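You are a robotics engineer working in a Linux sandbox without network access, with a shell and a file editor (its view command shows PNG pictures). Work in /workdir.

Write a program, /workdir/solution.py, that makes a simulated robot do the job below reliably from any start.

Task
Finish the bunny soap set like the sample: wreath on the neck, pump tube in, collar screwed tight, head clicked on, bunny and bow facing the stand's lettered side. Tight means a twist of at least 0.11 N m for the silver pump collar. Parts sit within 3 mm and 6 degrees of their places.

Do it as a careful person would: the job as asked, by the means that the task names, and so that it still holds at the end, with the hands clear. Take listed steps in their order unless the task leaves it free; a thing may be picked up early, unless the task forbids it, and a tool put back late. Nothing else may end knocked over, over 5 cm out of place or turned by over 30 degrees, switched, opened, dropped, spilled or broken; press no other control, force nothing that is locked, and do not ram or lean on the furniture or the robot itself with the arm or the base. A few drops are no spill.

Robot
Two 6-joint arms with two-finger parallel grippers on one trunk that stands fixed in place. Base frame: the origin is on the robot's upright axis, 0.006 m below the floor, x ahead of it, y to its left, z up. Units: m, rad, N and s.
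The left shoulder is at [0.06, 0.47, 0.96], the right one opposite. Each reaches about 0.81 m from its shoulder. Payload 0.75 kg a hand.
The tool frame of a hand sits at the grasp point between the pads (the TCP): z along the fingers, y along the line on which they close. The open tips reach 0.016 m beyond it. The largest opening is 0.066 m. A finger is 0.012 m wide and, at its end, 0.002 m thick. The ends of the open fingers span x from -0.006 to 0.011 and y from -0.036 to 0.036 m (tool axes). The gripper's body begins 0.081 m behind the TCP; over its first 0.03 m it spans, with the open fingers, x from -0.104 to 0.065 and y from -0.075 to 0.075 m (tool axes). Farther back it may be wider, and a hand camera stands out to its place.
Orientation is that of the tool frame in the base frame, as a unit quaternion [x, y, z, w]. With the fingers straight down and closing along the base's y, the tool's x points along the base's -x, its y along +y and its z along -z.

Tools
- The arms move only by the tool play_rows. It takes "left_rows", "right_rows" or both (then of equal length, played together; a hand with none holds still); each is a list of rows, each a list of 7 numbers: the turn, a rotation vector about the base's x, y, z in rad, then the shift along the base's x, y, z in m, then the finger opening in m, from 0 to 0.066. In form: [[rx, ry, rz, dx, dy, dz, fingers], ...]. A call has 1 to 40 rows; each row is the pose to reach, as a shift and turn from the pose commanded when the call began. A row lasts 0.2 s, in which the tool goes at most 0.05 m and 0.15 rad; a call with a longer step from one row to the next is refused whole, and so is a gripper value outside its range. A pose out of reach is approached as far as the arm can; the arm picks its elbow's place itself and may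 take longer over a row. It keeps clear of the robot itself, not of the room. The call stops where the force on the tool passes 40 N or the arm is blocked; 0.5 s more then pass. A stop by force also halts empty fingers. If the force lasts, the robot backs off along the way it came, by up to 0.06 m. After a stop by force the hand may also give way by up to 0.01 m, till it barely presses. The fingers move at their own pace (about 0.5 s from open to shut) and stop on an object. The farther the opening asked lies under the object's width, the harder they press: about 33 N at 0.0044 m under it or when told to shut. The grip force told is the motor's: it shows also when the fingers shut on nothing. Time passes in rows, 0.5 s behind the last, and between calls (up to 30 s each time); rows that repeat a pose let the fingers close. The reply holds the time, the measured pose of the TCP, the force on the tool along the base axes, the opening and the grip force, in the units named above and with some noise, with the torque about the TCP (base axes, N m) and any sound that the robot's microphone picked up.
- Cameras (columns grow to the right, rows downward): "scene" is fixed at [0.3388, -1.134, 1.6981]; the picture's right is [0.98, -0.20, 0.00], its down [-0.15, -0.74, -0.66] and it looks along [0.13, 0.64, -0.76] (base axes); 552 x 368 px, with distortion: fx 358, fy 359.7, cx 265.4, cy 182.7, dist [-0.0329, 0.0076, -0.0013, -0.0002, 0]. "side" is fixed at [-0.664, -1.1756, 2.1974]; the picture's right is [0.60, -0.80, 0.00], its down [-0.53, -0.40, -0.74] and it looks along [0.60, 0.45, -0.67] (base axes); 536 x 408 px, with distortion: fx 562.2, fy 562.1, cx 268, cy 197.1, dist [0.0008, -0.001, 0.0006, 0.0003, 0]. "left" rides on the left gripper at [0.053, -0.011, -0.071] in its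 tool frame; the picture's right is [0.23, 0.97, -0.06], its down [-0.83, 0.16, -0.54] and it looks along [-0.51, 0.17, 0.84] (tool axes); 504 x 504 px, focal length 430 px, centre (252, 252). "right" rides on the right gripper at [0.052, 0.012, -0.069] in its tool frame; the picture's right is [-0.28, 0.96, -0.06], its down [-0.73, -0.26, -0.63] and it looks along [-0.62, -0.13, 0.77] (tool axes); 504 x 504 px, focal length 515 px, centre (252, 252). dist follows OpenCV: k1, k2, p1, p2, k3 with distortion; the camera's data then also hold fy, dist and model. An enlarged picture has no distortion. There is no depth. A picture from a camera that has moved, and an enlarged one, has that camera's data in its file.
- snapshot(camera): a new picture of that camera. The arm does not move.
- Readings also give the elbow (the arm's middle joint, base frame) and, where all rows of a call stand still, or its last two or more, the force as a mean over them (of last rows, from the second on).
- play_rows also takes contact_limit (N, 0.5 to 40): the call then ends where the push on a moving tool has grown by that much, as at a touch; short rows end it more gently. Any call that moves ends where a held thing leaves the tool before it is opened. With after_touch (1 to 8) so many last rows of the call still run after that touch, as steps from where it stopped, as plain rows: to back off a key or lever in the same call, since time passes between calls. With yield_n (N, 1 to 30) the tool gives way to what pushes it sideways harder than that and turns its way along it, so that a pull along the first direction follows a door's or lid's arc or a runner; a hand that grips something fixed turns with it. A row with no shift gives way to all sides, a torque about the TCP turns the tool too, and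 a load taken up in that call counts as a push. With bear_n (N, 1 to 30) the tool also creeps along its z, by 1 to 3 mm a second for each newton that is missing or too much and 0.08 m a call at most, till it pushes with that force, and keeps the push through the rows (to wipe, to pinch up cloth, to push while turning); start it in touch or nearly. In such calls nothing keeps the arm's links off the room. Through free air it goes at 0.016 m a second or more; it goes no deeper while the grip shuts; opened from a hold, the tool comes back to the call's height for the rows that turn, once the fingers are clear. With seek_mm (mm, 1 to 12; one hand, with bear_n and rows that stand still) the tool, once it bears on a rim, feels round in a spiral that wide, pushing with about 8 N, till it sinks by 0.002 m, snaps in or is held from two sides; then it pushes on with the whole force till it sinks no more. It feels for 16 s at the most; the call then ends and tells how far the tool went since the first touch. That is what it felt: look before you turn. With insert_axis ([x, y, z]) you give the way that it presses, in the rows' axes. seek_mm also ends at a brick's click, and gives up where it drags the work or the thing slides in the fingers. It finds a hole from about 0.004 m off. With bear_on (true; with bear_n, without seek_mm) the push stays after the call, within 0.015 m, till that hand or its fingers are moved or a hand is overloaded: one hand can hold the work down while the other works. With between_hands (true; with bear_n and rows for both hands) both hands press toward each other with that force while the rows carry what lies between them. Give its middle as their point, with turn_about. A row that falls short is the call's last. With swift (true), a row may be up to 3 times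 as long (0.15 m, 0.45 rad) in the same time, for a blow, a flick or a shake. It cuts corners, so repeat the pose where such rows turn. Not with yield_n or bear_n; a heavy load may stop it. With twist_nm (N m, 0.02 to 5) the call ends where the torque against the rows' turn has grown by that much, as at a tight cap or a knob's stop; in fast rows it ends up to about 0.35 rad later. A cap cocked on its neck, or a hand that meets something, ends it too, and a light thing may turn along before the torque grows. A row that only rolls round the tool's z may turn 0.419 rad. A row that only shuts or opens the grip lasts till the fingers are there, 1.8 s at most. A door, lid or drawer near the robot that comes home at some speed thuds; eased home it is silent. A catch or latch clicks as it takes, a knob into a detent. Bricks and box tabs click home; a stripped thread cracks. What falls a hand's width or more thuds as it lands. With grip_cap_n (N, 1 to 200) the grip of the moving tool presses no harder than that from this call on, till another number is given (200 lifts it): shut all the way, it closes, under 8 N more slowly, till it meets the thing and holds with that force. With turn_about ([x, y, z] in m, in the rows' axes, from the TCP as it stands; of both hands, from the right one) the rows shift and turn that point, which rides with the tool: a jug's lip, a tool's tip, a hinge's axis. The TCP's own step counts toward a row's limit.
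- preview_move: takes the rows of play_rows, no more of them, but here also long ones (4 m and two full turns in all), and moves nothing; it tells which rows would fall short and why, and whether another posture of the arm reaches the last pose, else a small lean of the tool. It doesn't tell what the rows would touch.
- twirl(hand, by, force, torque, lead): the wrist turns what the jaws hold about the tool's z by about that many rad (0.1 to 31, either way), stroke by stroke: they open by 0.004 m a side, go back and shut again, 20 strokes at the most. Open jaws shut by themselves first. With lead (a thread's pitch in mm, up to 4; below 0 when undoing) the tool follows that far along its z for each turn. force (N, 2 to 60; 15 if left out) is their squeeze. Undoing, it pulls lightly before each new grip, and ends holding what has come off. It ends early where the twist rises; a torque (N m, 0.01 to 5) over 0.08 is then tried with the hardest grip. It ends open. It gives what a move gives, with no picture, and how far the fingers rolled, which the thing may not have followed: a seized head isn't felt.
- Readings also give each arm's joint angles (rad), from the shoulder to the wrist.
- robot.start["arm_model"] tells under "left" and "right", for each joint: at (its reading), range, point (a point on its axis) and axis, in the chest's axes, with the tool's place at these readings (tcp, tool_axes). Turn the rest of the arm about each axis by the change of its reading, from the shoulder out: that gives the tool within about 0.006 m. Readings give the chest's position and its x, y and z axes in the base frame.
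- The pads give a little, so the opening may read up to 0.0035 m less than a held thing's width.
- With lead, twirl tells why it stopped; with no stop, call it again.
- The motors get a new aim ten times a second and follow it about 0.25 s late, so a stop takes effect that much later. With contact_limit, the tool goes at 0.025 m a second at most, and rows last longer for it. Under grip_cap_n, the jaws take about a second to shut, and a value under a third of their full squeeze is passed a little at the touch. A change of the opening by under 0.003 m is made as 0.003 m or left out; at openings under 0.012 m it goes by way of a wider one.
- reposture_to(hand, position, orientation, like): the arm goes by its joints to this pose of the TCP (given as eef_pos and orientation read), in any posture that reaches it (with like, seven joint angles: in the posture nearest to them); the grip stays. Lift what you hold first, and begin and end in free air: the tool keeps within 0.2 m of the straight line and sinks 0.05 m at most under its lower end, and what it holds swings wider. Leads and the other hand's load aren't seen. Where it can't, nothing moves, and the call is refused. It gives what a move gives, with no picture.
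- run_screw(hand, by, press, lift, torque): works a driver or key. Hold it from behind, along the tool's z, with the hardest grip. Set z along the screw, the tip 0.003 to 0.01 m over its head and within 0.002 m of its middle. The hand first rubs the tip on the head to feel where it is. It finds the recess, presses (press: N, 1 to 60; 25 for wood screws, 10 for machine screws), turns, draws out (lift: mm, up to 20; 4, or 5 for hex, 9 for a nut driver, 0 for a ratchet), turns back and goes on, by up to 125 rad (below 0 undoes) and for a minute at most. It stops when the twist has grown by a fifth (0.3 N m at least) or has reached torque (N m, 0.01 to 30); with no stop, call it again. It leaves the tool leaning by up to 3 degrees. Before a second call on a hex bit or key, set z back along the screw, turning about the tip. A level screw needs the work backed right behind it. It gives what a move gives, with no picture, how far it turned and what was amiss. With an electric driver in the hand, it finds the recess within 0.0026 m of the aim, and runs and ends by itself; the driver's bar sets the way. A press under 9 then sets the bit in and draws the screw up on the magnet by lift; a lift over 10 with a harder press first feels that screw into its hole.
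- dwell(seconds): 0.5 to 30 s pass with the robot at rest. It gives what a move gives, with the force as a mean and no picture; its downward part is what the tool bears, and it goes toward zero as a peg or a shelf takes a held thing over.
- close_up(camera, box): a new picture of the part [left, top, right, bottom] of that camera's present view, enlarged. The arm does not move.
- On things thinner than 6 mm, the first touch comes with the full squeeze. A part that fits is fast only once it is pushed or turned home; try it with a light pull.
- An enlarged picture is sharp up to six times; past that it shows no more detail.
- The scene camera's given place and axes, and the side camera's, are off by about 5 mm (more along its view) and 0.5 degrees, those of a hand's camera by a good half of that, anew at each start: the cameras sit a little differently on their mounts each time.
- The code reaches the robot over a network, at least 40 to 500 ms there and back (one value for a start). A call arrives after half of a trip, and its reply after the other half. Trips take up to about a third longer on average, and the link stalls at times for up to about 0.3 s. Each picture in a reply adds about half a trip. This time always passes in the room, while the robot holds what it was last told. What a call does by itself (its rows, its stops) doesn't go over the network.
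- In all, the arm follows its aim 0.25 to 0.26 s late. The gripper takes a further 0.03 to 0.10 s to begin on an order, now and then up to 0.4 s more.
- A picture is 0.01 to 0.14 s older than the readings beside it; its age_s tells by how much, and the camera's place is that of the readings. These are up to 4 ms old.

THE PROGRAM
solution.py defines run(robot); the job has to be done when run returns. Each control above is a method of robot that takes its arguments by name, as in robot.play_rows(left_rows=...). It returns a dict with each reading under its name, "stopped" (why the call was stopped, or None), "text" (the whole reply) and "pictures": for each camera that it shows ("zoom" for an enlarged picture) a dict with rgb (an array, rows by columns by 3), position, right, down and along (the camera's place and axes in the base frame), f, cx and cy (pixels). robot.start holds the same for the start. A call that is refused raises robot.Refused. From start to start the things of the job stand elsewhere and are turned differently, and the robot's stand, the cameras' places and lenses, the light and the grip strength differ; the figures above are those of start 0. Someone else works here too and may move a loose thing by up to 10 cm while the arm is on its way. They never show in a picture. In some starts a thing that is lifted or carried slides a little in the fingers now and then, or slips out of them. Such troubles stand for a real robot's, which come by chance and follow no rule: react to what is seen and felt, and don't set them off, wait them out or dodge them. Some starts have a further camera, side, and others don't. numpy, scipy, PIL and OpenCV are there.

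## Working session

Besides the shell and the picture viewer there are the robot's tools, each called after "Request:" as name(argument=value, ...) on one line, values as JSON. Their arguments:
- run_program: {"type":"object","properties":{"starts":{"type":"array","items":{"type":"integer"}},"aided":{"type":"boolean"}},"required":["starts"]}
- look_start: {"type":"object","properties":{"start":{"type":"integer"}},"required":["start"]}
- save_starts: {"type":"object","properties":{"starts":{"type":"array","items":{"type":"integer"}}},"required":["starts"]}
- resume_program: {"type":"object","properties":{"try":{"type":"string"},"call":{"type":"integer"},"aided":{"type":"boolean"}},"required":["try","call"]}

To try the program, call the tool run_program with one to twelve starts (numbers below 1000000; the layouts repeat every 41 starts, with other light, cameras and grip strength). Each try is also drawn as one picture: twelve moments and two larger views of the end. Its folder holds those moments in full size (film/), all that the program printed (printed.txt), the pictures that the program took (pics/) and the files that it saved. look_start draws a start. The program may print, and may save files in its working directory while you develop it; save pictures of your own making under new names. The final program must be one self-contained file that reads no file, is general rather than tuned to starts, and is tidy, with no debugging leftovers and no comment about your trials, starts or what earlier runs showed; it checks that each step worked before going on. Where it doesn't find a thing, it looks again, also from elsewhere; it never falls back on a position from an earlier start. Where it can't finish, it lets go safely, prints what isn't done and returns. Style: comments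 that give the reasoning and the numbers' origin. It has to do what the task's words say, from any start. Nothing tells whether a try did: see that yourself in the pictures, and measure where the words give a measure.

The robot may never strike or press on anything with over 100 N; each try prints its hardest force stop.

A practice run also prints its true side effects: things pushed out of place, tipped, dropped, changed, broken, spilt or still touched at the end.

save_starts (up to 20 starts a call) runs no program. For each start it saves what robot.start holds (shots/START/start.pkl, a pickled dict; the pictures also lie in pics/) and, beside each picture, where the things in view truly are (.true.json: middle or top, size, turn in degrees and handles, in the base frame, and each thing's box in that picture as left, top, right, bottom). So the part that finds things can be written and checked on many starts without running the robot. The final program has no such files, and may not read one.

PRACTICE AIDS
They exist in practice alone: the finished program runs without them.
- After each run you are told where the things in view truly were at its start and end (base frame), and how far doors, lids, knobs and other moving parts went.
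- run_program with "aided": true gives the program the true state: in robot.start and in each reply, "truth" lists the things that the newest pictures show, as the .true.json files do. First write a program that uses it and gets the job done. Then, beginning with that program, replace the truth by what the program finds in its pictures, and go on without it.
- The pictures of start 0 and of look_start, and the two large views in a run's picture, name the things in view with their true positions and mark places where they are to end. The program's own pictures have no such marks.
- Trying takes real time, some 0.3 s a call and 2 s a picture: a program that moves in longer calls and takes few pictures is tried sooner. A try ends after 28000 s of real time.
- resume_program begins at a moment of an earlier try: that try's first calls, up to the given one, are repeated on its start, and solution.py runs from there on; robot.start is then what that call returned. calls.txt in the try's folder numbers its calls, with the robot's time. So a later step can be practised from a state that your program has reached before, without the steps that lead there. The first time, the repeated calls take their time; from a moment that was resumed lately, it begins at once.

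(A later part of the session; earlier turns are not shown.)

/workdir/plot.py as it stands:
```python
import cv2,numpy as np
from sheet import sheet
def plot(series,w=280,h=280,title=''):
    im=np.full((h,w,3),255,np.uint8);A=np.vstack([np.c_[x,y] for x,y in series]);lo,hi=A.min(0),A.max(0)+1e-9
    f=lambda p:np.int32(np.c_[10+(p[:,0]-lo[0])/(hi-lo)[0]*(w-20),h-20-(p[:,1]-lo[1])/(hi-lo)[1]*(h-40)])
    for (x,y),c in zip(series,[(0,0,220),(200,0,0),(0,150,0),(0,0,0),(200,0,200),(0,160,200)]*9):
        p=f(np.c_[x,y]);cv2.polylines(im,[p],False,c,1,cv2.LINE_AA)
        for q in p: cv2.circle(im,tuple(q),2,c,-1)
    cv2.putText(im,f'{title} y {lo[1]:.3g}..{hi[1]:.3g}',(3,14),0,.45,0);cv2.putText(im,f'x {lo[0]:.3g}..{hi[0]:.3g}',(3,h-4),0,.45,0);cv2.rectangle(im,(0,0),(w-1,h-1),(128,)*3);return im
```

```bash
cd /workdir && cat src/e_vision.py src/f_motion.py
```

```text
# ----------------------------------------------------------------------------------------------
# Matching a shape's outline to the edges in a picture
# ----------------------------------------------------------------------------------------------

class Picture:
    """A hand camera's picture. `free` is 1 where the hand's own fingers are not."""

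    def __init__(self, rgb, f, centre, posture, free):
        self.rgb, self.f, self.centre, self.posture, self.free = rgb, f, np.array(centre), posture, free
        self.copies = {0: self}

    def reduced(self, factor):
        """A smaller copy, in steps of a half octave."""
        steps = int(np.clip(np.round(-2 * np.log2(factor)), 0, 7))
        if steps not in self.copies:
            n = round(len(self.rgb) * 2 ** (-steps / 2))
            rgb, free = (cv2.resize(a, (n, n), interpolation=cv2.INTER_AREA) for a in (self.rgb, self.free))
            k = n / len(self.rgb)
            self.copies[steps] = Picture(rgb, self.f * k, self.centre * k, self.posture, np.float32(free > .99))
        return self.copies[steps]

    def pixels(self, points):
        return points[..., :2] / np.maximum(points[..., 2:], .004) * self.f + self.centre - .5

    def shows(self, pixels):
        x, y = np.clip(np.round(pixels).astype(int), 0, len(self.free) - 1).T
        return (self.free[y, x] > 0) & (pixels > 2).all(1) & (pixels < len(self.free) - 3).all(1)

    @cached_property
    def smooth(self):
        return cv2.GaussianBlur(np.float32(self.rgb), (0, 0), .8)

    @cached_property
    def edges(self):
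        return edge_field(self.smooth) * self.free[..., None]

    def slide(self, pixels, normals, weights, reach):
        """The agreement of an outline with the edges, for each shift of up to `reach` pixels."""
        field = np.pad(np.dstack([self.edges, self.free]), ((2 * reach,) * 2,) * 2 + ((0, 0),))
        windows = np.lib.stride_tricks.sliding_window_view(field, (2 * reach + 1,) * 2, (0, 1))
        corner = np.round(pixels).astype(int) + reach
        near = ((corner >= 0) & (corner < len(windows))).all(1)
        patches = windows[corner[near, 1], corner[near, 0]]
        agreed = np.tensordot(np.float32(doubled(normals) * weights[:, None])[near], patches[:, :2], 2)
        shown = np.tensordot(np.float32(weights[near]), patches[:, 2], 1)
        return agreed / np.maximum(shown, .7 * shown.max() + 1e-6)

    def agreement(self, pixels, normals, weights):
        """About 0.9 where the whole outline lies on sharp edges, 0 on chance ones."""
        agreed = np.sum(sample(self.edges, pixels[None])[0] * doubled(normals), 1)
        weights = weights * self.shows(pixels)
        return agreed @ weights / max(weights.sum(), 1e-6)

    def offsets(self, pixels, normals, reach):
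        """How far along each normal the likeliest edge lies, and whether there is one."""
        steps = np.arange(-2.5 * reach - 2, 2.5 * reach + 2.01, .5)
        lines = pixels[:, None] + normals[:, None] * steps[:, None]
        beside = 1.5 * normals[:, None, ::-1] * [1, -1]
        colours = sum(sample(self.smooth, lines + k * beside, cv2.INTER_CUBIC) for k in (-1, 0, 1)) / 3
        rise = norm(colours[:, 2:] - colours[:, :-2], axis=2)
        a, b, c = rise[:, :-2], rise[:, 1:-1], rise[:, 2:]
        peak = (b > a) & (b >= c) & (b > 2.5)  # grey levels a pixel: just over the grain
        offset = steps[2:-2] + peak * .25 * (c - a) / np.maximum(2 * b - a - c, 1e-6)
        likely = peak * np.minimum(b, 20) * np.exp(-.5 * (offset / reach) ** 2)
        return offset[np.arange(len(pixels)), likely.argmax(1)], likely.max(1) > 0


def sample(image, pixels, method=cv2.INTER_LINEAR):
    return cv2.remap(image, np.float32(pixels), None, method, borderMode=cv2.BORDER_REPLICATE)


def doubled(normals):
    """Directions with their angle doubled, so that dark-to-light and light-to-dark count alike."""
    x, y = normals.T
    return np.c_[x * x - y * y, 2 * x * y]


def edge_field(image):
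    """Thinned colour edges as doubled directions. Their strength levels off from 6 grey levels a
    pixel on: white on white has to count nearly as much as white on the dark table."""
    gx, gy = cv2.Sobel(image, -1, 1, 0) / 8, cv2.Sobel(image, -1, 0, 1) / 8
    field = np.dstack([(gx * gx - gy * gy).sum(2), 2 * (gx * gy).sum(2)])
    power, angle = norm(field, axis=2), np.arctan2(field[..., 1], field[..., 0]) / 2
    grid, across = np.dstack(np.indices(power.shape)[::-1]), np.dstack([np.cos(angle), np.sin(angle)])
    ridge = (power >= sample(power, grid + across)) & (power >= sample(power, grid - across))
    return 3 * cv2.GaussianBlur(field * (ridge / (power + 36))[..., None], (0, 0), 1.2)


class Sighting:
    """A shape as a camera should see it: at pose T in the camera's axes, `mm` metres to its
    millimetre, behind some (shape, pose) blockers. A `change` is a turn, a shift and a growth."""

    def __init__(self, shape, T, mm, blockers=()):
        self.shape, self.T, self.mm, self.blockers = shape, T, mm, blockers

    def outline(self, count, change=np.zeros(7)):
        eye = inv(stepped(self.T, change[:6]))[:3, 3] / self.mm
        points, tangents, weights = self.shape.outline(eye, count)
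        seen = ~self.shape.hides(points, eye)
        for shape, T in self.blockers:
            seen &= ~shape.hides(moved(inv(T) @ self.T, points * self.mm) / self.mm, inv(T)[:3, 3] / self.mm)
        return points[seen], tangents[seen], weights[seen]

    def project(self, picture, outline, change=np.zeros(7)):
        """Pixels and normals of the outline, and how the pixels move with a further change."""
        T = stepped(self.T, change[:6])
        arms = outline[0] @ T[:3, :3].T * self.mm * (1 + change[6])
        points, tangents = arms + T[:3, 3], outline[1] @ T[:3, :3].T
        depth = np.maximum(points[:, 2:], .004)
        flat = points[:, :2] / depth
        normals = unit(tangents[:, :2] - flat * tangents[:, 2:])[:, ::-1] * [-1, 1]
        shift = np.dstack([np.tile(np.eye(2), (len(flat), 1, 1)), -flat]) * picture.f / depth[..., None]
        motion = np.dstack([np.cross(arms[:, None], shift), shift, shift @ arms[..., None]])
        return picture.pixels(points), normals, motion

    def guesses(self, picture, outline, C):
        """The changes, out of the covariance C, that lay the outline on most edges."""
        pixels, normals, motion = self.project(picture, outline)
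        shown = picture.shows(pixels)
        G = motion[shown].mean(0)
        S = G @ C @ G.T + np.eye(2)
        reach = int(min(3.3 * np.sqrt(np.linalg.eigvalsh(S)[1]), 45))
        shifts = np.dstack(np.mgrid[-reach:reach + 1, -reach:reach + 1][::-1])
        unlikely = .006 * np.sum(shifts @ inv(S) * shifts, 2)
        # Sliding covers the shift in the picture. What else can happen to the outline is drawn by lot.
        rest = C - C @ G.T @ inv(S) @ G @ C
        J = np.einsum('ni,nij->nj', normals, motion)[shown]
        count = int(min(4 * np.mean(np.sum(J @ rest * J, 1)), 60))
        draws = np.random.default_rng(0).standard_normal((count, 7)) @ np.linalg.cholesky(rest).T * 1.2
        found = []
        for change in [np.zeros(7), *draws]:
            turned = self.outline(180, change) if norm(change[:3]) > .2 else outline
            scores = picture.slide(*self.project(picture, turned, change)[:2], turned[2], reach) - unlikely
            change[3:5] += np.linalg.solve(G[:, 3:5], shifts.reshape(-1, 2)[scores.argmax()])
            found.append((scores.max(), change))
        return [change for _, change in sorted(found, key=lambda f: -f[0])[:3]]

    def refine(self, stages, change, C):
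        """Draws the outline onto the nearest edges, in ever finer (picture, reach) stages."""
        for k, (picture, reach) in enumerate(stages):
            if k % 3 == 0:
                outline = self.outline(320, change)
                if len(outline[0]) < 8:
                    return 0, change, C
            pixels, normals, motion = self.project(picture, outline, change)
            offsets, found = picture.offsets(pixels, normals, reach)
            weights = outline[2] * picture.shows(pixels)
            # Neighbours err together: the outline counts as 25 points, each good to half a pixel.
            weights = weights * found / (1 + (2 * offsets / reach) ** 2) ** 1.5 * 100 / max(weights.sum(), 80)
            J = np.einsum('ni,nij->nj', normals, motion)
            after = inv(J.T * weights @ J + inv(C))
            change = change + after @ (J.T @ (weights * offsets) - inv(C) @ change)
        scores = [picture.agreement(*self.project(picture, outline, change)[:2], outline[2])
                  for picture, _ in stages[2:4]]
        return np.mean(scores), change, after

    def match(self, picture, C):
        """Agreement, change and its covariance; None if too little of the shape is in view."""
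        outline = self.outline(180)
        pixels = self.project(picture, outline)[0]
        shown = picture.shows(pixels)
        if shown.sum() < 14:
            return None
        per_mm = picture.f * self.mm / moved(self.T, outline[0][shown].mean(0) * self.mm)[2]
        coarse = np.clip(40 / norm(pixels[shown].std(0)), 1 / per_mm, 2 / per_mm)
        fine = min(1, 5 / per_mm)  # the shapes are not known better than a fifth of a millimetre
        stages = [(picture.reduced(factor), reach) for factor, reach in
                  [(coarse, 2.5), (coarse, 2), (coarse, 1.5), (np.sqrt(coarse * fine), 1.5), (fine, 1.5), (fine, 1.2)]]
        fits = [self.refine(stages, guess, C) for guess in self.guesses(stages[0][0], outline, C)]
        return max(fits, key=lambda fit: fit[0] - .003 * fit[1] @ inv(C) @ fit[1])


class Eyes:
    """Takes the hand cameras' pictures and feeds what they show to the belief."""

    SIDE = 504  # pixels
    # What one picture can be off by however well it matches: turn, shift, growth.
    FLOOR = np.diag(np.square([.006, .006, .006, .1 * MM, .1 * MM, .15 * MM, .003]))

    def __init__(self, robot, belief):
        self.robot, self.belief = robot, belief
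        self.f = {side: robot.start['pictures'][side]['f'] for side in SIGN}

    def frame(self, side, opening, f=None, centre=(SIDE / 2, SIDE / 2)):
        """An empty picture that knows where the fingers are in it."""
        picture = Picture(None, f or self.f[side], centre, self.belief.postures[side],
                          np.ones((self.SIDE, self.SIDE), np.float32))
        to_camera = inv(self.belief.mount(side))
        for which in (-1, 1):
            tip, middle, root = (np.array(finger(which, opening, z, .5)) for z in (16.6, -30, -60))
            for corners in [(tip, middle), (middle, root, root + (14, 0, 16))]:  # a bulge near the root
                pixels = picture.pixels(moved(to_camera, np.vstack(corners) * MM))
                cv2.fillConvexPoly(picture.free, cv2.convexHull(np.int32(np.round(pixels))), 0)
        return picture

    def take(self, side, box=None):
        if box is None:
            shot = self.robot.snapshot(camera=side)['pictures'][side]
        else:
            shot = self.robot.close_up(camera=side, box=box)['pictures']['zoom']
        picture = self.frame(side, self.belief.postures[side].opening, shot['f'], (shot['cx'], shot['cy']))
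        picture.rgb = np.asarray(shot['rgb'])
        return picture

    def close_up(self, side, name, margin=8 * MM):
        """A picture enlarged round a thing; None if that is out of view."""
        frame = self.frame(side, self.belief.postures[side].opening)
        sighting = self.sighting(name, self.belief.camera(frame.posture))
        pixels = sighting.project(frame, sighting.outline(180))[0]
        pixels = pixels[frame.shows(pixels)]
        if len(pixels) < 14:
            return None
        half = int(max(np.ptp(pixels, axis=0).max() / 2 + margin * frame.f / norm(sighting.T[:3, 3]), 42))
        if half > 170:
            return self.take(side)
        x, y = np.clip((pixels.min(0) + pixels.max(0)) / 2, half, self.SIDE - half).astype(int).tolist()
        return self.take(side, [x - half, y - half, x + half, y + half])

    def sighting(self, name, camera):
        belief = self.belief
        seen = {other: inv(camera) @ belief.where(other) for other in belief.parent if other in SHAPES}
        middles = {other: moved(T, SHAPES[other].middle * belief.mm) for other, T in seen.items()}
        cones = {other: SHAPES[other].radius * belief.mm / norm(middle) for other, middle in middles.items()}
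        blockers = [(SHAPES[other], T) for other, T in seen.items() if other != name
                    and norm(unit(middles[other]) - unit(middles[name])) < cones[other] + cones[name]]
        return Sighting(SHAPES[name], seen[name], belief.mm, blockers)

    def learn(self, picture, sighting, predict, least):
        """Matches a sighting; predict() gives its pose and size from the belief. True if it fits."""
        def change():
            T, mm = predict()
            return np.r_[apart(sighting.T, T), mm / sighting.mm - 1]

        slope = self.belief.slope(change)
        before = slope @ self.belief.P @ slope.T + self.FLOOR
        score, found, after = sighting.match(picture, before) or (0, np.zeros(7), before)
        # 40 is far out in a chi-square of 7: the thing has moved, or this is something else.
        if score < least or found @ inv(before) @ found > 40:
            return False
        self.belief.correct(slope, before, found, after)
        return True

    def measure(self, picture, name, least=.3):
        belief = self.belief
        return picture is not None and self.learn(
            picture, self.sighting(name, belief.camera(picture.posture)),
            lambda: (inv(belief.camera(picture.posture)) @ belief.where(name), belief.mm), least)

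    def measure_fingers(self, picture):
        """The fingers in their own camera's picture tell how that camera sits on the hand."""
        side, belief = picture.posture.side, self.belief
        whole = Picture(picture.rgb, picture.f, picture.centre, picture.posture, np.ones_like(picture.free))
        sighting = Sighting(finger_shape(picture.posture.opening), inv(belief.mount(side)), MM)
        return self.learn(whole, sighting, lambda: (inv(belief.mount(side)), MM), .4)

    def look(self, side, name, margin=8 * MM, least=.3):
        return self.measure(self.close_up(side, name, margin), name, least)


# ----------------------------------------------------------------------------------------------
# Moving the arms
# ----------------------------------------------------------------------------------------------

WIDEST = .066
DOWN = pose(turn=np.diag([-1., 1., -1.]))  # fingers down, the camera on the -x side
TIPS = np.array([3.6, 0, 16]) * MM  # midway between the fingers' ends


class Trouble(Exception):
    """A step did not work out; it may be tried again."""


class Slipped(Trouble):
    """What a hand held has left it."""


def lattice(*spans, pitch=14):
    """Points on the surface of a box, from three (low, high) spans in mm."""
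    grids = [np.linspace(a, b, int(abs(b - a) / pitch) + 2) for a, b in spans]
    return [p for p in itertools.product(*grids) if any(v in span for v, span in zip(p, spans))]


# Rail, motor and wrist, the bracket on one side and the camera on the other, in the tool's axes.
HAND_BODY = MM * np.vstack([lattice((-20, 32), (-75, 75), (-108, -81), pitch=18),
                            lattice((-30, 30), (-30, 30), (-230, -108), pitch=31),
                            lattice((-110, -35), (-24, 24), (-140, -96), pitch=26),
                            lattice((42, 67), (-24, 24), (-92, -64), pitch=17)])


def hand_points(opening):
    fingers = [finger(side, opening, z) for side in (-1, 1) for z in (16, 10, 3, -5, -14, -25, -36)]
    roots = [lattice((-23, 35), (side * (opening / MM / 2 + 6), side * (opening / MM / 2 + 24)), (-97, -46),
                     pitch=20) for side in (-1, 1)]
    return np.vstack([np.vstack(fingers + roots) * MM, HAND_BODY])


def bulk_points(name):
    return np.vstack([rounded(half_x, half_y, r, z)[:-1:3] + (x, y, 0)
                      for x, y, half_x, half_y, r, bottom, top in BULK[name]
                      for z in np.linspace(bottom, top, int((top - bottom) / 20) + 2)])


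class Obstacles:
    """All that one arm has to keep clear of, as it stands now."""

    def __init__(self, belief, side, ignore=()):
        self.side, self.mm, self.table = side, belief.mm, belief.table
        skipped = {*ignore, *belief.riders(side)}
        boxes = [(inv(belief.where(name)), box) for name in belief.parent if name not in skipped
                 for box in BULK[name]]
        boxes.append((np.eye(4), np.array([0, 0, .18, .6, .01, 0, .84]) / self.mm))  # the robot's platform
        self.back, self.boxes = (np.array(column, float) for column in zip(*boxes))
        other = belief.postures['left' if side == 'right' else 'right']
        self.other = KDTree(np.vstack([moved(belief.tool(other), hand_points(other.opening)),
                                       self.forearm(other.side, other.q)]))

    @staticmethod
    def forearm(side, q):
        elbow, wrist, _ = links(side, q)
        across = unit(np.cross(wrist - elbow, UP))
        return np.vstack([np.linspace(elbow, wrist, 10) + .04 * out for out in (-UP, across, -across)])

    def distance(self, points):
        """Of each point to the nearest thing."""
        local = (points @ self.back[:, :3, :3].transpose(0, 2, 1) + self.back[:, None, :3, 3]) / self.mm
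        x, y, half_x, half_y, r, bottom, top = self.boxes.T[..., None]
        out = np.hypot(np.maximum(abs(local[..., 0] - x) - half_x + r, 0),
                       np.maximum(abs(local[..., 1] - y) - half_y + r, 0)) - r
        over = np.maximum(bottom - local[..., 2], local[..., 2] - top)
        gaps = np.hypot(np.maximum(out, 0), np.maximum(over, 0)) + np.minimum(np.maximum(out, over), 0)
        return gaps.min(0) * self.mm

    def gap(self, T, q, points):
        """From the hand's points (tool axes) and the forearm to the things and the other arm."""
        points = np.vstack([moved(T, points), self.forearm(self.side, q)])
        to_arm = self.other.query(points, distance_upper_bound=.08)[0].min() - .012  # the points' spacing
        return min(self.distance(points).min(), to_arm)


def line(A, B, axis=UP, laps=0, step=.012, turn=.1):
    """Poses from A (left out) to B. The tool's `axis` swings the short way while the tool twists
    round it, the short way or with a lap more or less."""
    a, b = A[:3, :3] @ axis, B[:3, :3] @ axis
    twist = rotvec((swing(a, b) @ A[:3, :3]).T @ B[:3, :3]) @ axis + 2 * np.pi * laps
    swung, shift = rotvec(swing(a, b)), B[:3, 3] - A[:3, 3]
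    count = int(max(norm(shift) / step, np.hypot(twist, norm(swung)) / turn)) + 1
    return [pose(A[:3, 3] + shift * t, rot(swung * t) @ A[:3, :3] @ rot(axis * twist * t))
            for t in np.arange(1, count + 1) / count]


class Arm:
    """Takes true poses, and makes up for what the soft joints fall short by."""

    # Friction lets a joint stand still while its command turns round and crosses twice this
    # angle. These are the low ends of the range, so that making up for it doesn't overshoot.
    PLAY = np.array([.3, 10, 6, 2.5, 2.5, 1.5]) * 1e-3

    def __init__(self, robot, belief, side):
        self.robot, self.belief, self.side = robot, belief, side
        self.opening = WIDEST
        self.bias = np.zeros(6)  # how far the joints' commands lead them, apart from the play
        self.way = np.zeros(6)  # where in its play each joint is, -1 to 1

    @property
    def posture(self):
        return self.belief.postures[self.side]

    @property
    def pose(self):
        return self.belief.where(self.side)

    @property
    def bent(self):
        return 1 if self.posture.q[4] >= 0 else -1

    @property
    def q(self):
        q = inverse(self.side, self.posture.read, self.bent)
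        return self.posture.q if q is None else q

    def solve(self, T, bent=None):
        """The joint readings at which the tool truly has the pose T; None if it is too far."""
        belief, side = self.belief, self.side
        q = inverse(side, inv(belief.base(side)) @ T @ small(-belief[side + ' flex']), bent or self.bent)
        return None if q is None else q - belief[side + ' joints']

    def reaches(self, T, slack=0., bent=None):
        """Like solve, within the joints' ranges. The elbow stays out of the unseen room beside."""
        q = self.solve(T, bent)
        if q is None:
            return None
        angles = q * [1, 1, 1, 1, np.sign(q[4]), 1]
        if (angles < LOWEST - slack).any() or (angles > HIGHEST + slack * np.array([1, .2, 1, 1, .3, .6])).any():
            return None
        return q if UPPER_ARM * np.sin(q[1] + CRANK) * np.sin(q[0]) > -.025 - .1 * slack else None

    def call(self, control, **arguments):
        reply = getattr(self.robot, control)(**arguments)
        self.belief.read(reply)
        return reply

    def send(self, targets, bias=None, **options):
        """Plays joint targets, a row each. A given bias replaces the present one, which is how a
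        push is taken back."""
        last = forward(self.side, self.q + self.bias + self.PLAY * self.way)
        bias, previous, poses = self.bias if bias is None else bias, self.q, [last]
        for q in targets:
            self.way, previous = np.clip(self.way + (q - previous) / .0025, -1, 1), q
            poses += line(poses[-1], forward(self.side, q + bias + self.PLAY * self.way), step=.045, turn=.145)
        for k in range(0, len(poses) - 1, 40):
            rows = [[*apart(poses[k], T).round(6).tolist(), float(self.opening)] for T in poses[k + 1:k + 41]]
            reply = self.call('play_rows', **{self.side + '_rows': rows}, **options)
            if reply['stopped']:
                self.bias, self.way = np.zeros(6), np.zeros(6)  # a stop sets the command to the reading
                if 'contact_limit' in options and 'as was asked' in reply['stopped']:
                    return reply
                raise Trouble(reply['stopped'])
        self.bias = previous + bias - self.q
        return reply

    def fingers(self, opening, **options):
        self.opening = float(np.clip(opening, 0, WIDEST))
        return self.send([self.q] * 3, **options)

    def glide(self, goal, step=.008, **options):
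        """Straight to a pose near by."""
        targets = [self.solve(T) for T in line(self.pose, goal, step=step)]
        if any(q is None for q in targets):
            raise Trouble(f'out of the {self.side} arm\'s reach')
        return self.send(targets, **options)

    def trim(self, goal, point=TIPS, within=.4 * MM, tries=8):
        """Brings a point of the tool over its place, using the waist and the wrist alone: the
        shoulder and the elbow carry the arm and stick too much for steps under a millimetre."""
        for _ in range(tries):
            q, at = self.q, pose(point)
            error = apart(self.pose @ at, goal @ at)
            if norm(error[3:5]) < within and abs(error[2]) < .02:
                return True
            J = arm_jacobian(self.side, q)
            J[3:] += np.cross(J[:3].T, self.pose[:3, :3] @ point).T
            J[:, 1:3] = 0
            weights = 1 / np.array([.015, .015, .01, .2 * MM, .2 * MM, 2 * MM])
            self.send([q + .7 * np.linalg.lstsq(J * weights[:, None], error * weights, rcond=None)[0]])
        return False

    def points(self):
        """The hand and its load, in the tool's axes."""
        belief = self.belief
        return np.vstack([hand_points(self.posture.opening)] + [
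            moved(belief.between(self.side, name), bulk_points(name) * belief.mm)
            for name in belief.riders(self.side)])

    def routes(self, goal, axis):
        """Ways to a goal as lists of legs: up, across and down, and round by the shoulder where
        the arm is too short to rise."""
        start = self.pose

        def over(T, height):
            T = raised(T, max(height - T[2, 3], 0))
            outward = unit((T[:3, 3] - SHOULDER[self.side]) * [1, 1, 0])
            shifted = (pose(outward * d) @ T for d in (0, -.015, -.03, -.05, -.08, .03, .06))
            return next((S for S in shifted if self.reaches(S, .06) is not None), T)

        low, high = sorted([start[2, 3], goal[2, 3]])
        for height in [low, high] + [h for h in np.arange(high + .02, self.belief.table + .4, .025)]:
            A, B = over(start, height), over(goal, height)
            for laps in (0, -1, 1):
                across = line(A, B, axis, laps)
                bows = np.sin(np.linspace(0, np.pi, len(across) + 1)[1:])
                for bend in (0, -.07, .07):
                    yield [line(start, A), [pose((bend * k, 0, 0)) @ T for k, T in zip(bows, across)], line(B, goal)]

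    def plan(self, goal, ignore=()):
        """The best route, as legs of (joint angles, gap); short, but shy of things and the table."""
        obstacles, points = Obstacles(self.belief, self.side, ignore), self.points()
        held = self.belief.riders(self.side)
        axis = self.belief.between(self.side, held[0])[:3, 2] if held else UP  # a load stays upright

        def gap(T, q):
            return min(obstacles.gap(T, q, points), moved(T, points)[:, 2].min() - obstacles.table)

        if self.reaches(goal, .12) is None:
            raise Trouble(f'out of the {self.side} arm\'s reach')
        least = min(4 * MM, gap(self.pose, self.q) - MM, gap(goal, self.solve(goal)) - MM)

        def rated(route, limit):
            legs, cost, before = [], 0, self.q
            for poses in route:
                legs.append([])
                for T in poses:
                    q = self.reaches(T, .15)
                    if q is None or abs(q - before).max() > .6 or cost > limit:
                        return np.inf, None
                    legs[-1].append((q, gap(T, q)))
                    if legs[-1][-1][1] < least:
                        return np.inf, None
                    cost, before = cost + 1 + 150 * np.exp(-max(legs[-1][-1][1], 0) / (4.5 * MM)), q
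            return cost, legs

        best = np.inf, None
        for route in self.routes(goal, axis):
            if sum(map(len, route)) < best[0]:
                best = min(best, rated(route, best[0]), key=lambda option: option[0])
        if best[1] is None:
            raise Trouble(f'no free way for the {self.side} arm')
        return best[1]

    def travel(self, goal, ignore=()):
        """Each leg is a call of its own, so that no corner is cut; fast only where there is room."""
        for leg in self.plan(goal, ignore):
            if abs(leg[-1][0] - self.q).max() < .004:
                continue
            targets = [self.q]
            for (q, gap), (following, _) in zip(leg, leg[1:]):
                step = apart(forward(self.side, targets[-1]), forward(self.side, following))
                if norm(step[3:]) > min(gap, .037) or norm(step[:3]) > .13:
                    targets.append(q)
            self.send(targets[1:] + [leg[-1][0]] * 2)

    def heading(self, place):
        return np.arctan2(*(place - SHOULDER[self.side])[1::-1])

    def park(self):
        place = np.array([.33, -SIGN[self.side] * .36, self.belief.table + .29])
        if norm(self.pose[:3, 3] - place) > .03:
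            self.travel(pose(place) @ about_z(self.heading(place)) @ DOWN)
```

```bash
cd /workdir && cat dev.py x1.py mock.py d.sh lib.py
```

```text
# ---- development harness ----
import pickle, time, traceback, os
np.set_printoptions(precision=1, suppress=True, linewidth=200)
DEV = dict(n=0, log=[], fits=[], f=None)
def say(*a):
    if DEV['f'] is None: DEV['f'] = open('dev.txt', 'w')
    print(DEV['n'], *a, file=DEV['f'], flush=True)
class Spy:
    def __init__(s, r): s.r = r; s.start = r.start; s.Refused = r.Refused
    def __getattr__(s, name):
        def f(**k):
            r = getattr(s.r, name)(**k); DEV['n'] += 1
            DEV['log'].append((name, k, {a: b for a, b in r.items()}))
            if 'truth' in r and r['truth']: DEV['truth'] = r['truth']
            if 'left_eef_pos' in r:
                h = DEV['h'] = k.get('hand') or ('left' if 'left_rows' in k else 'right' if 'right_rows' in k else DEV.get('h', 'left'))
                extra = {a: b for a, b in r.items() if not a.startswith(('left_', 'right_', 'chest')) and 'allow a turn' not in a and a not in ('text', 'pictures', 'time', 'truth') and b is not None}
                say('!' if extra or name != 'play_rows' else '.', h[0], np.array(r[h + '_eef_pos']) * 1e3, 'F', *np.round(r[h + '_contact_force']).astype(int), 'T', r[h + '_wrist_torque'][2], 'o', round(r[h + '_opening'] * 1e3, 1), round(r[h + '_gripper_force']), {a: b for a, b in k.items() if 'rows' not in a} or '', extra or '')
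            return r
        return f
_match = Sighting.match
def _m(s, p, C):
    r = _match(s, p, C); name = next((n for n in SHAPES if SHAPES[n] is s.shape), 'other')
    if not DEV.get('quiet'):
        if r: say('fit', name, f'{r[0]:.2f} chi {r[1] @ inv(C) @ r[1]:.0f} {norm(r[1][:3]) / DEG:.1f}d {norm(r[1][3:6]) * 1e3:.1f}mm')
        o = s.outline(200, r[1]) if r else s.outline(200)
        DEV['fits'].append((DEV['n'], name, r and r[0], cv2.imencode('.jpg', p.rgb[:, :, ::-1])[1], s.project(p, o)[0], s.project(p, o, r[1])[0] if r else None))
    return r
Sighting.match = _m
def true_poses(truth, B):
    O = {}
    for t in truth:
        nm = {'set': 'sample'}.get(t['name'].split()[-1], t['name'].split()[-1])
        if nm in BULK and t['name'] not in ('soap dispenser bottle', 'paint bottle'):
            O[nm] = pose(np.r_[t['centre'][:2], B.table], [0, 0, t['yaw'] * DEG]) @ pose(np.array({'head': [-14.75, 0, 0], 'bow': [0, 3.4, 0], 'tube': [0, 0, 120]}.get(nm, [0, 0, 0])) * B.mm)
    return O
def tell(*names):
    for t in DEV.get('truth', []):
        if t['name'].split()[-1] in names and t['name'] not in ('soap dispenser bottle', 'paint bottle'): say('   TRUE', *[v for k, v in t.items() if k != 'size'])
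def checkpoint(job, tag):
    say('CHECKPOINT', tag)
    plain = lambda o: {k: v for k, v in vars(o).items() if k not in ('robot', 'belief', 'postures', 'eyes', 'arms', 'scout')}
    pickle.dump(dict(n=DEV['n'], B=plain(job.belief), arms={s: plain(a) for s, a in job.arms.items()}, start=job.robot.start, job=plain(job)), open(f'cp_{tag}.pkl', 'wb'))
def restore(robot, path, cls):
    d = pickle.load(open(path, 'rb')); now = robot.start; robot.start = d['start']; job = cls(robot); DEV['n'] = d['n']
    vars(job.belief).update(d['B']); vars(job).update(d['job'])
    if 'left_eef_pos' not in now: now = robot.dwell(seconds=.5)
    job.belief.postures = {s: Posture(now, s) for s in SIGN}
    for s, a in job.arms.items(): vars(a).update(d['arms'][s])
    return job
def harness(main):
    def run(robot):
        t = time.time(); c = time.process_time()
        try: main(Spy(robot))
        except BaseException: say(traceback.format_exc()); print(traceback.format_exc()[-900:])
        pickle.dump(dict(start=robot.start, log=DEV['log']), open('log.pkl', 'wb')); pickle.dump(DEV['fits'], open('fits.pkl', 'wb'))
        say('wall', time.time() - t, 'cpu', time.process_time() - c)
    return run
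GR={'wreath':(57,1,8),'tube':(14.8,5,12),'collar':(33.3,4,15),'bow':(23,1.5,8),'head':(22,5,15),'soap':(35.4,8,6),'bottle':(25.2,110,30)}
class J:
    def __init__(s,robot):
        s.robot=robot;s.belief=Belief(robot.start);s.eyes=Eyes(robot,s.belief);s.arms={h:Arm(robot,s.belief,h) for h in SIGN}
    def view(s,arm,P,yaw,pitch,dist):
        R=(about_z(yaw)@about_y(-pitch)@DOWN)[:3,:3];M=s.belief.mount(arm.side);d=unit(R@(M[:3,2]-.25*M[:3,1]))
        return pose(np.array(P)-d*dist-R@M[:3,3],R)
    def grasp(s,name,phi,pitch):
        G=about_z(phi)@about_y(-pitch)@DOWN@pose(-np.array([0 if name=='collar' else 3.2,0,14])*MM)
        low=moved(G,np.array([[-1.4,0,16],[8.6,0,16]])*MM)[:,2].min()
        return raised(G,GR[name][1]*s.belief.mm-low)
    def choose(s,arm,name,phis,pitches=(0,),goal=None):
        B=s.belief;ob=Obstacles(B,arm.side,[name]+B.riders(name));pts=hand_points(min(.066,GR[name][0]*B.mm+.012));best=[]
        for phi in phis:
            for p in pitches:
                G=s.grasp(name,phi,p);T=B.where(name)@G;q=arm.reaches(T)
                if q is not None and (goal is None or arm.reaches(raised(goal@G,.04)) is not None): best.append((min(ob.gap(T,q,pts),.015)*100-abs(q[5])*.1-abs(p),len(best),G,phi,p))
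        say('choose',name,max(best)[0],max(best)[3:]);return max(best)[2]
    def lower(s,arm,goal,hs,point=TIPS,within=.5*MM):
        for h in hs:
            arm.glide(raised(goal,h));say('   err',h,s.err(arm,raised(goal,h),point))
        arm.trim(raised(goal,hs[-1]),point,within);say('   trimmed',s.err(arm,raised(goal,hs[-1]),point))
    def err(s,arm,goal,point=TIPS):
        e=apart(goal@pose(point),arm.pose@pose(point));return np.r_[e[:3]/DEG,e[3:]*1e3]
    def pick(s,arm,name,G,lift=.03):
        B=s.belief;say('PICK',name)
        arm.fingers(GR[name][0]*B.mm+.012);arm.travel(raised(B.where(name)@G,.05));s.eyes.look(arm.side,name)
        s.lower(arm,B.where(name)@G,[.03,.018]);s.eyes.look(arm.side,name)
        s.lower(arm,B.where(name)@G,[.006,.002,0],within=.8*MM);s.eyes.look(arm.side,name);tell(name)
        arm.fingers(0,grip_cap_n=GR[name][2]);B.hand_over(name,arm.side,spread(2,3,1,.7));s.eyes.look(arm.side,name);tell(name)
        arm.glide(raised(arm.pose,lift));B.loosen(name,spread(2,2,.5,.5));s.eyes.look(arm.side,name);tell(name);s.inhand(arm,name,G)
    def inhand(s,arm,name,G):
        e=apart(inv(G),s.belief.between(arm.side,name));say('   in hand',e[:3]/DEG,e[3:]*1e3)
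    def rel(s,name):
        T=s.belief.between('bottle',name);say('   rel',name,T[:3,3]/s.belief.mm,'tilt',tilt_of(T)/DEG,'yaw',yaw_of(T)/DEG)
    def over(s,arm,name,z,hover,yaw=None):
        B=s.belief;say('PLACE',name)
        if yaw is None: yaw=arm.heading(B.where('bottle')[:3,3])-yaw_of(B.between(name,arm.side)@DOWN)
        goal=lambda:pose(B.where('bottle')[:3,3])@B.up(z)@about_z(yaw)@B.between(name,arm.side)
        arm.travel(raised(goal(),hover));B.loosen(name,spread(1,1,.3,.3));p=s.eyes.take(arm.side);s.eyes.measure(p,name)
        for n in ['bottle']+B.riders('bottle'): s.eyes.measure(p,n)
        return goal
    def release(s,arm,name):
        B=s.belief;s.eyes.look(arm.side,name);s.rel(name);tell(name,'bottle')
        B.hand_over(name,'bottle',spread(2,3,1.5,2));arm.fingers(arm.posture.opening+.012);arm.glide(raised(arm.pose,.05));arm.fingers(.066);B.loosen('bottle',spread(0,1,1,0))
        p=s.eyes.take(arm.side)
        for n in ['bottle']+B.riders('bottle'): s.eyes.measure(p,n);s.rel(n)
        tell('bottle',*B.riders('bottle'))
    def survey(s):
        B=s.belief
        for n,T in true_poses(s.robot.start['truth'],B).items(): B.put_on_table(n,T,spread(0,2,1,0))
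        for h in('right','left'):
            arm=s.arms[h];P=np.array([.4,-SIGN[h]*.1,.78])
            for dy,pitch in((0,-.1),(-.7*SIGN[h],.05)):
                arm.travel(s.view(arm,P,arm.heading(P)+dy,pitch,.36));p=s.eyes.take(h);s.eyes.measure_fingers(p)
                for n in SHAPES: s.eyes.measure(p,n)
                for n in('stand','bottle','tube'): s.eyes.look(h,n)
            if h=='right': arm.park()
        say(B['size']*1e3,B.table)
    def press(s,arm,goal,force,point=TIPS,step=4):
        K=np.array([130,200,180,35,55,20.])
        for k in range(14):
            f=arm.posture.force[2]
            if f>force: break
            Jc=arm_jacobian(arm.side,arm.q);r=arm.send([arm.q+Jc.T@[0,0,0,0,0,-step]/K]);say('press',s.err(arm,goal,point),arm.posture.force)
            if 0: arm.trim(goal,point,.7*MM,3);say('  trim',s.err(arm,goal,point),arm.posture.force)
    def roll(s,arm,angle,n,**o):
        z=arm.posture.read[:3,2]
        return arm.call('play_rows',**{arm.side+'_rows':[[*(z*angle*k/n).tolist(),0,0,0,arm.opening] for k in range(1,n+1)]},**o)
"""kinematic stand-in with blank pictures: smoke test only"""
import pickle,sys,os,json,glob,numpy as np
os.environ['OMP_NUM_THREADS']='1'
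import xlib as X
from lay import T as TR
from scipy.spatial.transform import Rotation as Rot
class Mock:
    class Refused(Exception): pass
    def __init__(s,st):
        s.start=pickle.load(open(f'/workdir/shots/{st}/start.pkl','rb'));s.start['truth']=list(TR[st].values());s.t=0
        s.T={h:X.H(Rot.from_quat(s.start[h+'_orientation']).as_matrix(),s.start[h+'_eef_pos']) for h in X.SG};s.o={h:.066 for h in X.SG}
    def reply(s):
        r=dict(time=round(s.t,1),stopped=None,text='')
        for h,T in s.T.items():
            r.update({h+'_eef_pos':T[:3,3].tolist(),h+'_orientation':Rot.from_matrix(T[:3,:3]).as_quat(),h+'_opening':s.o[h],h+'_gripper_force':0,h+'_contact_force':[0,0,0],h+'_wrist_torque':[0,0,0],h+'_joint angles':np.insert(s.ns['inverse'](h,T),2,0)})
        return r
    def play_rows(s,**k):
        for h in X.SG:
            if h+'_rows' in k:
                assert 0<len(k[h+'_rows'])<=40;w=k[h+'_rows'][-1];s.T[h]=X.H(X.rot(w[:3])@s.T[h][:3,:3],s.T[h][:3,3]+w[3:6]);s.o[h]=w[6];s.t+=.2*len(k[h+'_rows'])+.8
        return s.reply()
    def dwell(s,**k): return s.reply()
    twirl=dwell
    def snapshot(s,camera,box=None):
        p=dict(s.start['pictures'][camera]);p['rgb']=p['rgb']*0;return dict(pictures={camera:p,'zoom':p})
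    close_up=snapshot
if __name__=='__main__':
    ns={};exec(compile(open('solution.py').read(),'/workdir/solution.py','exec'),ns);m=Mock(int(sys.argv[1]));m.ns=ns;os.makedirs('/tmp/mock',exist_ok=True);os.chdir('/tmp/mock');ns['run'](m);os.system('tail -2 dev.txt')
#!/bin/bash
# d.sh [n lines] [run]: tail of the newest dev.txt without plain moves
r=${2:-$(ls -d runs/* | tail -1)}; grep -v "^[0-9]* \. \| err " $r/dev.txt | tail -${1:-40} | cut -c1-${3:-330}
import os;os.environ['OMP_NUM_THREADS']='1'
import glob,pickle,sys,time
for f in sorted(glob.glob('/workdir/src/[a-z]_*.py')): exec(compile(open(f).read(),f,'exec'))
np.set_printoptions(precision=1,suppress=True,linewidth=200)
from sheet import sheet
from plot import plot
```

```bash
cd /workdir && cat fits.py lay.py; wc -l x[2-9].py; cat x5.py x6.py; cat mods.py f6.py | head -150
```

```text
import pickle,sys,cv2,numpy as np
from sheet import sheet
ims=[]
for n,name,sc,jpg,a,b in pickle.load(open(sys.argv[1]+'/fits.pkl','rb')):
    sc=sc or 0
    if eval(sys.argv[2]):
        im=cv2.imdecode(jpg,1);k=504/len(im);im=cv2.resize(im,(504,504))
        for P,c in((a,(255,128,0)),(b,(0,0,255))):
            for q in (P if P is not None else []): cv2.circle(im,tuple(np.clip(q*16*k,-1e5,1e5).astype(int)),20,c,-1,cv2.LINE_AA,4)
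        cv2.putText(im,f'{n} {name} {sc:.2f}',(5,495),0,.9,(0,255,0),2);ims.append(im)
print(len(ims));sheet(ims[-24:],'v/a.jpg',int(sys.argv[3]) if len(sys.argv)>3 else 5,int(sys.argv[4]) if len(sys.argv)>4 else 300)
import json,glob,numpy as np,cv2
from sheet import sheet
T={}
for s in range(20):
    T[s]={}
    for f in glob.glob(f'shots/{s}/pics/*.true.json'):
        for t in json.load(open(f))['things']: T[s][t['name']]=t
if __name__=='__main__':
  ims=[]
  for s in T:
    im=np.full((300,400,3),255,np.uint8);f=lambda x,y:(int((.62-y)*400),int((.85-x)*400))
    for sg in(1,-1): cv2.circle(im,f(.06,.47*sg),int(.55*400),(200,200,200))
    for n,t in T[s].items():
        h=t['foot_top_z'][1]-.76;c=(0,0,255) if h>.07 else (200,100,0)
        cv2.polylines(im,[np.int32([f(*(p/1e3)) for p in cv2.boxPoints((np.array(t['centre'][:2])*1e3,np.array(t['size'][:2])*1e3,t['yaw']))])],True,c,1,cv2.LINE_AA)
        if n.split()[-1] not in('lid','cap','tray','pack','holder'): cv2.putText(im,n.split()[-1][:3],np.array(f(*t['centre'][:2]))+[-9,3],0,.35,(0,0,0),1,cv2.LINE_AA)
    cv2.putText(im,str(s),(5,290),0,.6,0);cv2.rectangle(im,(0,0),(399,299),0);ims.append(im)
  sheet(ims,'v/a.png',4)
    7 x2.py
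   12 x3.py
   10 x4.py
   16 x5.py
   35 x6.py
   12 x7.py
   22 x8.py
   29 x9.py
  143 total
@harness
def run(robot):
    j=restore(robot,'/workdir/runs/011_start13/cp_collar0.pkl',J);B=j.belief;arm=j.arms['left']
    pt=B.between('left','collar')[:3,3];say('pt',pt*1e3,'q5',arm.q[5]/DEG)
    arm.glide(raised(arm.pose,.015))
    d=arm.q[5]-2.85;j.roll(arm,d,int(abs(d)/.4)+1)
    j.eyes.look('left','collar');j.eyes.look('left','tube');j.eyes.look('left','bottle')
    T=B.where('collar');goal=pose(B.where('tube')[:3,3])@B.up(120.5-126)@about_z(yaw_of(T))@B.between('collar','left')
    j.lower(arm,goal,[.02,.012],pt);j.lower(arm,goal,[.006,.003,.0005],pt);arm.fingers(0,grip_cap_n=200)
    for k in range(30):
        goal=pose(goal[:3,3],arm.pose[:3,:3]);j.press(arm,goal,8 if k<3 else 20,np.zeros(3))
        r=j.roll(arm,.3 if k<9 else .15,2);arm.trim(pose(goal[:3,3],arm.pose[:3,:3]),np.zeros(3),.8*MM,2);r=arm.call('dwell',seconds=.5);j.eyes.take('left')
        t={t['name'].split()[-1]:t for t in DEV['truth']};say('ROLL',k,round(arm.q[5]/DEG),arm.posture.force,arm.posture.torque[2],[(t[n]['yaw'],t[n]['tilt']) for n in('bottle','collar')],t['collar']['foot_top_z'],t['bottle']['foot_top_z'])
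        if k==8: checkpoint(j,'collar2')
        if arm.q[5]<-2.8: break
    say(t['collar'])
@harness
def run(robot):
    j=restore(robot,'/workdir/runs/011_start13/cp_collar0.pkl',J);B=j.belief;arm=j.arms['left'];H=j.arms['right']
    pt=B.between('left','collar')[:3,3]
    arm.glide(raised(arm.pose,.06))
    P=B.where('bottle')[:3,3];best=[]
    hold=lambda yaw,p:pose(B.where('bottle')[:3,3])@B.up(76)@about_z(yaw)@about_y(-p)@DOWN@pose(-np.array([3.2,0,12])*MM)
    ob=Obstacles(B,'right',['bottle']);pts=hand_points(.066)
    for dy in np.arange(-.6,.61,.15):
        for p in(80*DEG,):
            T=hold(H.heading(P)+dy,p);q=H.reaches(T,bent=-1);R=T@pose((0,0,-.07));q2=H.reaches(R,bent=-1)
            if q is not None and q2 is not None: best.append((min(ob.gap(R,q2,pts),.03)-abs(dy)*.01+p*.01,dy,p))
    _,dy,p=max(best);yaw=H.heading(P)+dy
    q1=np.array([1.2,-.1,1.9,0,1.3,0]);q2=np.array([1.2,0,2.1,0,-.6,0]);T=forward('right',q2);say(forward('right',q1)[:3,3]*1e3,T[:3,3]*1e3)
    H.travel(forward('right',q1))
    H.call('reposture_to',hand='right',position=T[:3,3].tolist(),orientation=Rotation.from_matrix(T[:3,:3]).as_quat().tolist(),like=np.insert(q2,2,0).tolist());H.bias*=0;H.way*=0;say(H.q/DEG)
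    H.travel(hold(yaw,p)@pose((0,0,-.07)));say(H.q/DEG);j.eyes.look('right','bottle');robot.snapshot(camera='scene')
    for d in(.04,.025):
        H.glide(hold(yaw,p)@pose((0,0,-d)));say('e',j.err(H,hold(yaw,p)@pose((0,0,-d))))
    j.eyes.look('right','bottle')
    for d in(.015,.005,0):
        H.glide(hold(yaw,p)@pose((0,0,-d)));say('e',j.err(H,hold(yaw,p)@pose((0,0,-d))))
    j.eyes.take('right');tell('bottle');H.fingers(0,grip_cap_n=15);j.eyes.take('right');tell('bottle');robot.snapshot(camera='scene')
    B.loosen('bottle',spread(.5,2,1.5,0));p=j.eyes.take('left')
    for n in('collar','bottle','tube'): j.eyes.measure(p,n)
    d=arm.q[5]-2.85;j.roll(arm,d,int(abs(d)/.4)+1);p=j.eyes.take('left')
    for n in('collar','bottle','tube'): j.eyes.measure(p,n)
    T=B.where('collar');goal=pose(B.where('tube')[:3,3])@B.up(120.5-126)@about_z(yaw_of(T))@B.between('collar','left')
    j.lower(arm,goal,[.05,.035],pt,.001);j.lower(arm,goal,[.024],pt);j.lower(arm,goal,[.012,.008],pt);j.lower(arm,goal,[.003,.0005],pt,.002);checkpoint(j,'held')
    j.press(arm,goal,5,np.zeros(3),2)
    for k in range(12):
        r=j.roll(arm,.47,4,twist_nm=.1);j.eyes.take('right',[200,250,450,500])
        t={t['name'].split()[-1]:t for t in DEV['truth']};say('ROLL',k,round(arm.q[5]/DEG),arm.posture.force,arm.posture.torque[2],[(t[n]['yaw'],t[n]['tilt']) for n in('bottle','collar')],t['collar']['foot_top_z'],t['bottle']['foot_top_z'])
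        if r['stopped']: break
    checkpoint(j,'rolled')
def bottle(p):
    f=smooth(list(zip(p[:6],[0,1.5,4,7,10,16])));b=smooth(list(zip(p[6:14],[18,26,34,42,50,62,75,86])));s=smooth(list(zip(p[14:20],[88,91,94,97,100,103])));rn,ri,zn=p[20:]
    return Shape([(Turned(f),1),(Turned(b),1),(Turned(s),1),(Turned([(rn,zn),(rn,126)],ri),1)],[(ring(rn,126),.5),(ring(ri,126),1)])
def tube(p):
    rb,zb,rc,zc,rs,zs,rt,zf,rf,zt=p
    return Shape([(Turned([(rf,0),(rf,zf)]),1),(Turned([(rb,zf),(rb,zb),(rc,zc)]),.5),(Turned([(rs,zc),(rs,zs),(rt,zt)]),1)],[(ring(rf,zf),.3),(ring(rb,zb),.3),(ring(rs,zs),.3)])
def collar(p):
    ri,rt,zi,zo,ro,zt=p
    return Shape([(Turned([(ro,0),(ro,zo),(rt,zt)],ri),.3)],[(ring(ri,zt),1),(ring(rt,zt),1),(ring(ro,zo),.3)])
def head(p):
    rt,rs,z0,z1,ro,zt,zo=p
    return Shape([(Turned([(ro,0),(ro,zo),(rt,zt)]),.2),(Turned([(rs,10),(rs,36)],place=pose((0,0,z0),(0,np.pi/2+(z0-z1)/36,0))),.6)],[(ring(rt,zt),1)])
def wreath(p):
    ri,z,ro=p
    return Shape([(Turned([(ro,0),(ro,z)],ri),0),(Turned([(29,2),(29,9)],19),0)],[(ring(ri,z),1),(ring(ri,0),.3)])
def bow(p):
    ri,ro,z,L,L2,y0,y1,w,za,zb,zc,zd,e,yk,rk=p
    t=np.linspace(.15,np.pi-.15,17);u=np.sin(t)
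    f=lambda sg,L,a,b:np.c_[sg*L*u,y0+(y1-y0)*u+2*w*np.cos(t)*u**e,a+(b-a)*u]
    return Shape([(Turned([(ro,0),(ro,z)],ri),1)]+[(Hull(f(sg,L,za,zb),f(sg,L2,zc,zd)),1) for sg in(1,-1)],[(ring(ri,z),1),(ring(ro,z),1)]+[(f(sg,L,za,zb),.7) for sg in(1,-1)])
def soap(p):
    k=35.43/50
    return Shape([(Turned(smooth(list(zip(p,[0,1.5,4,10,16,18.5,20]))),oval=k),1)],[(ring(p[-1],20,ry=p[-1]*k),.3)])
def stand(p):
    r,x1,r1,x2,a,b,d1,d2,y1,y2,r2,a2,b2,hx,hy,z=p
    return Shape([(Block(hx,hy,0,z,r),.5)],[(rounded(hx,hy,r,z),1),(ring(r1,z,x1,y1),1),(ring(a,z,x2,y2,b),1),(ring(r2,z-d1,x1,y1),.2),(ring(a2,z-d2,x2,y2,b2),.2)])
def holder(p):
    return Shape([(Block(p[0],p[0],4,120,.3),1),(Block(34,34,0,p[1],.3),.5)],[(rounded(p[0],p[0],.3,120),.5)])
M={'bottle':(bottle,[20,21.3,21.8,21,19.5,16.5,17,22,26,28.5,29.2,28.6,27.3,25.5,25.5,27,27.8,27,23,14,12.7,10.6,103.8]),
'tube':(tube,[7.34,14.5,5.8,16,3.78,36,2.75,2,12.1,37]),'collar':(collar,[8.07,15.3,13,14.7,16.6,16]),'head':(head,[9.3,2.6,14,13,11,17.85,16]),'wreath':(wreath,[13.7,2,26.5]),'bow':(bow,[8.1,11.56,8.97,21,21,-14.4,-14.4,4.2,7.5,13,4.5,0.5,1.4,-14.5,3]),'soap':(soap,[22,23.8,25,25,25,23.8,22]),
'stand':(stand,[12,-32,23.2,34,26.5,19.2,4,4,0,0,22.5,25.5,18,70,38,16]),'holder':(holder,[20,2.8])}
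from shp2 import *
par=loadpar();Ds=[dataset(r) for r in('runs/006_start15','runs/006_start2','runs/004_start14')]
for W in (4,3,2,1.5,1,1): solve(Ds,par,W,shape=['bow'])
print(par['bow'])
save(Ds,par);show(Ds,par,['bow'],8,size=350)
```

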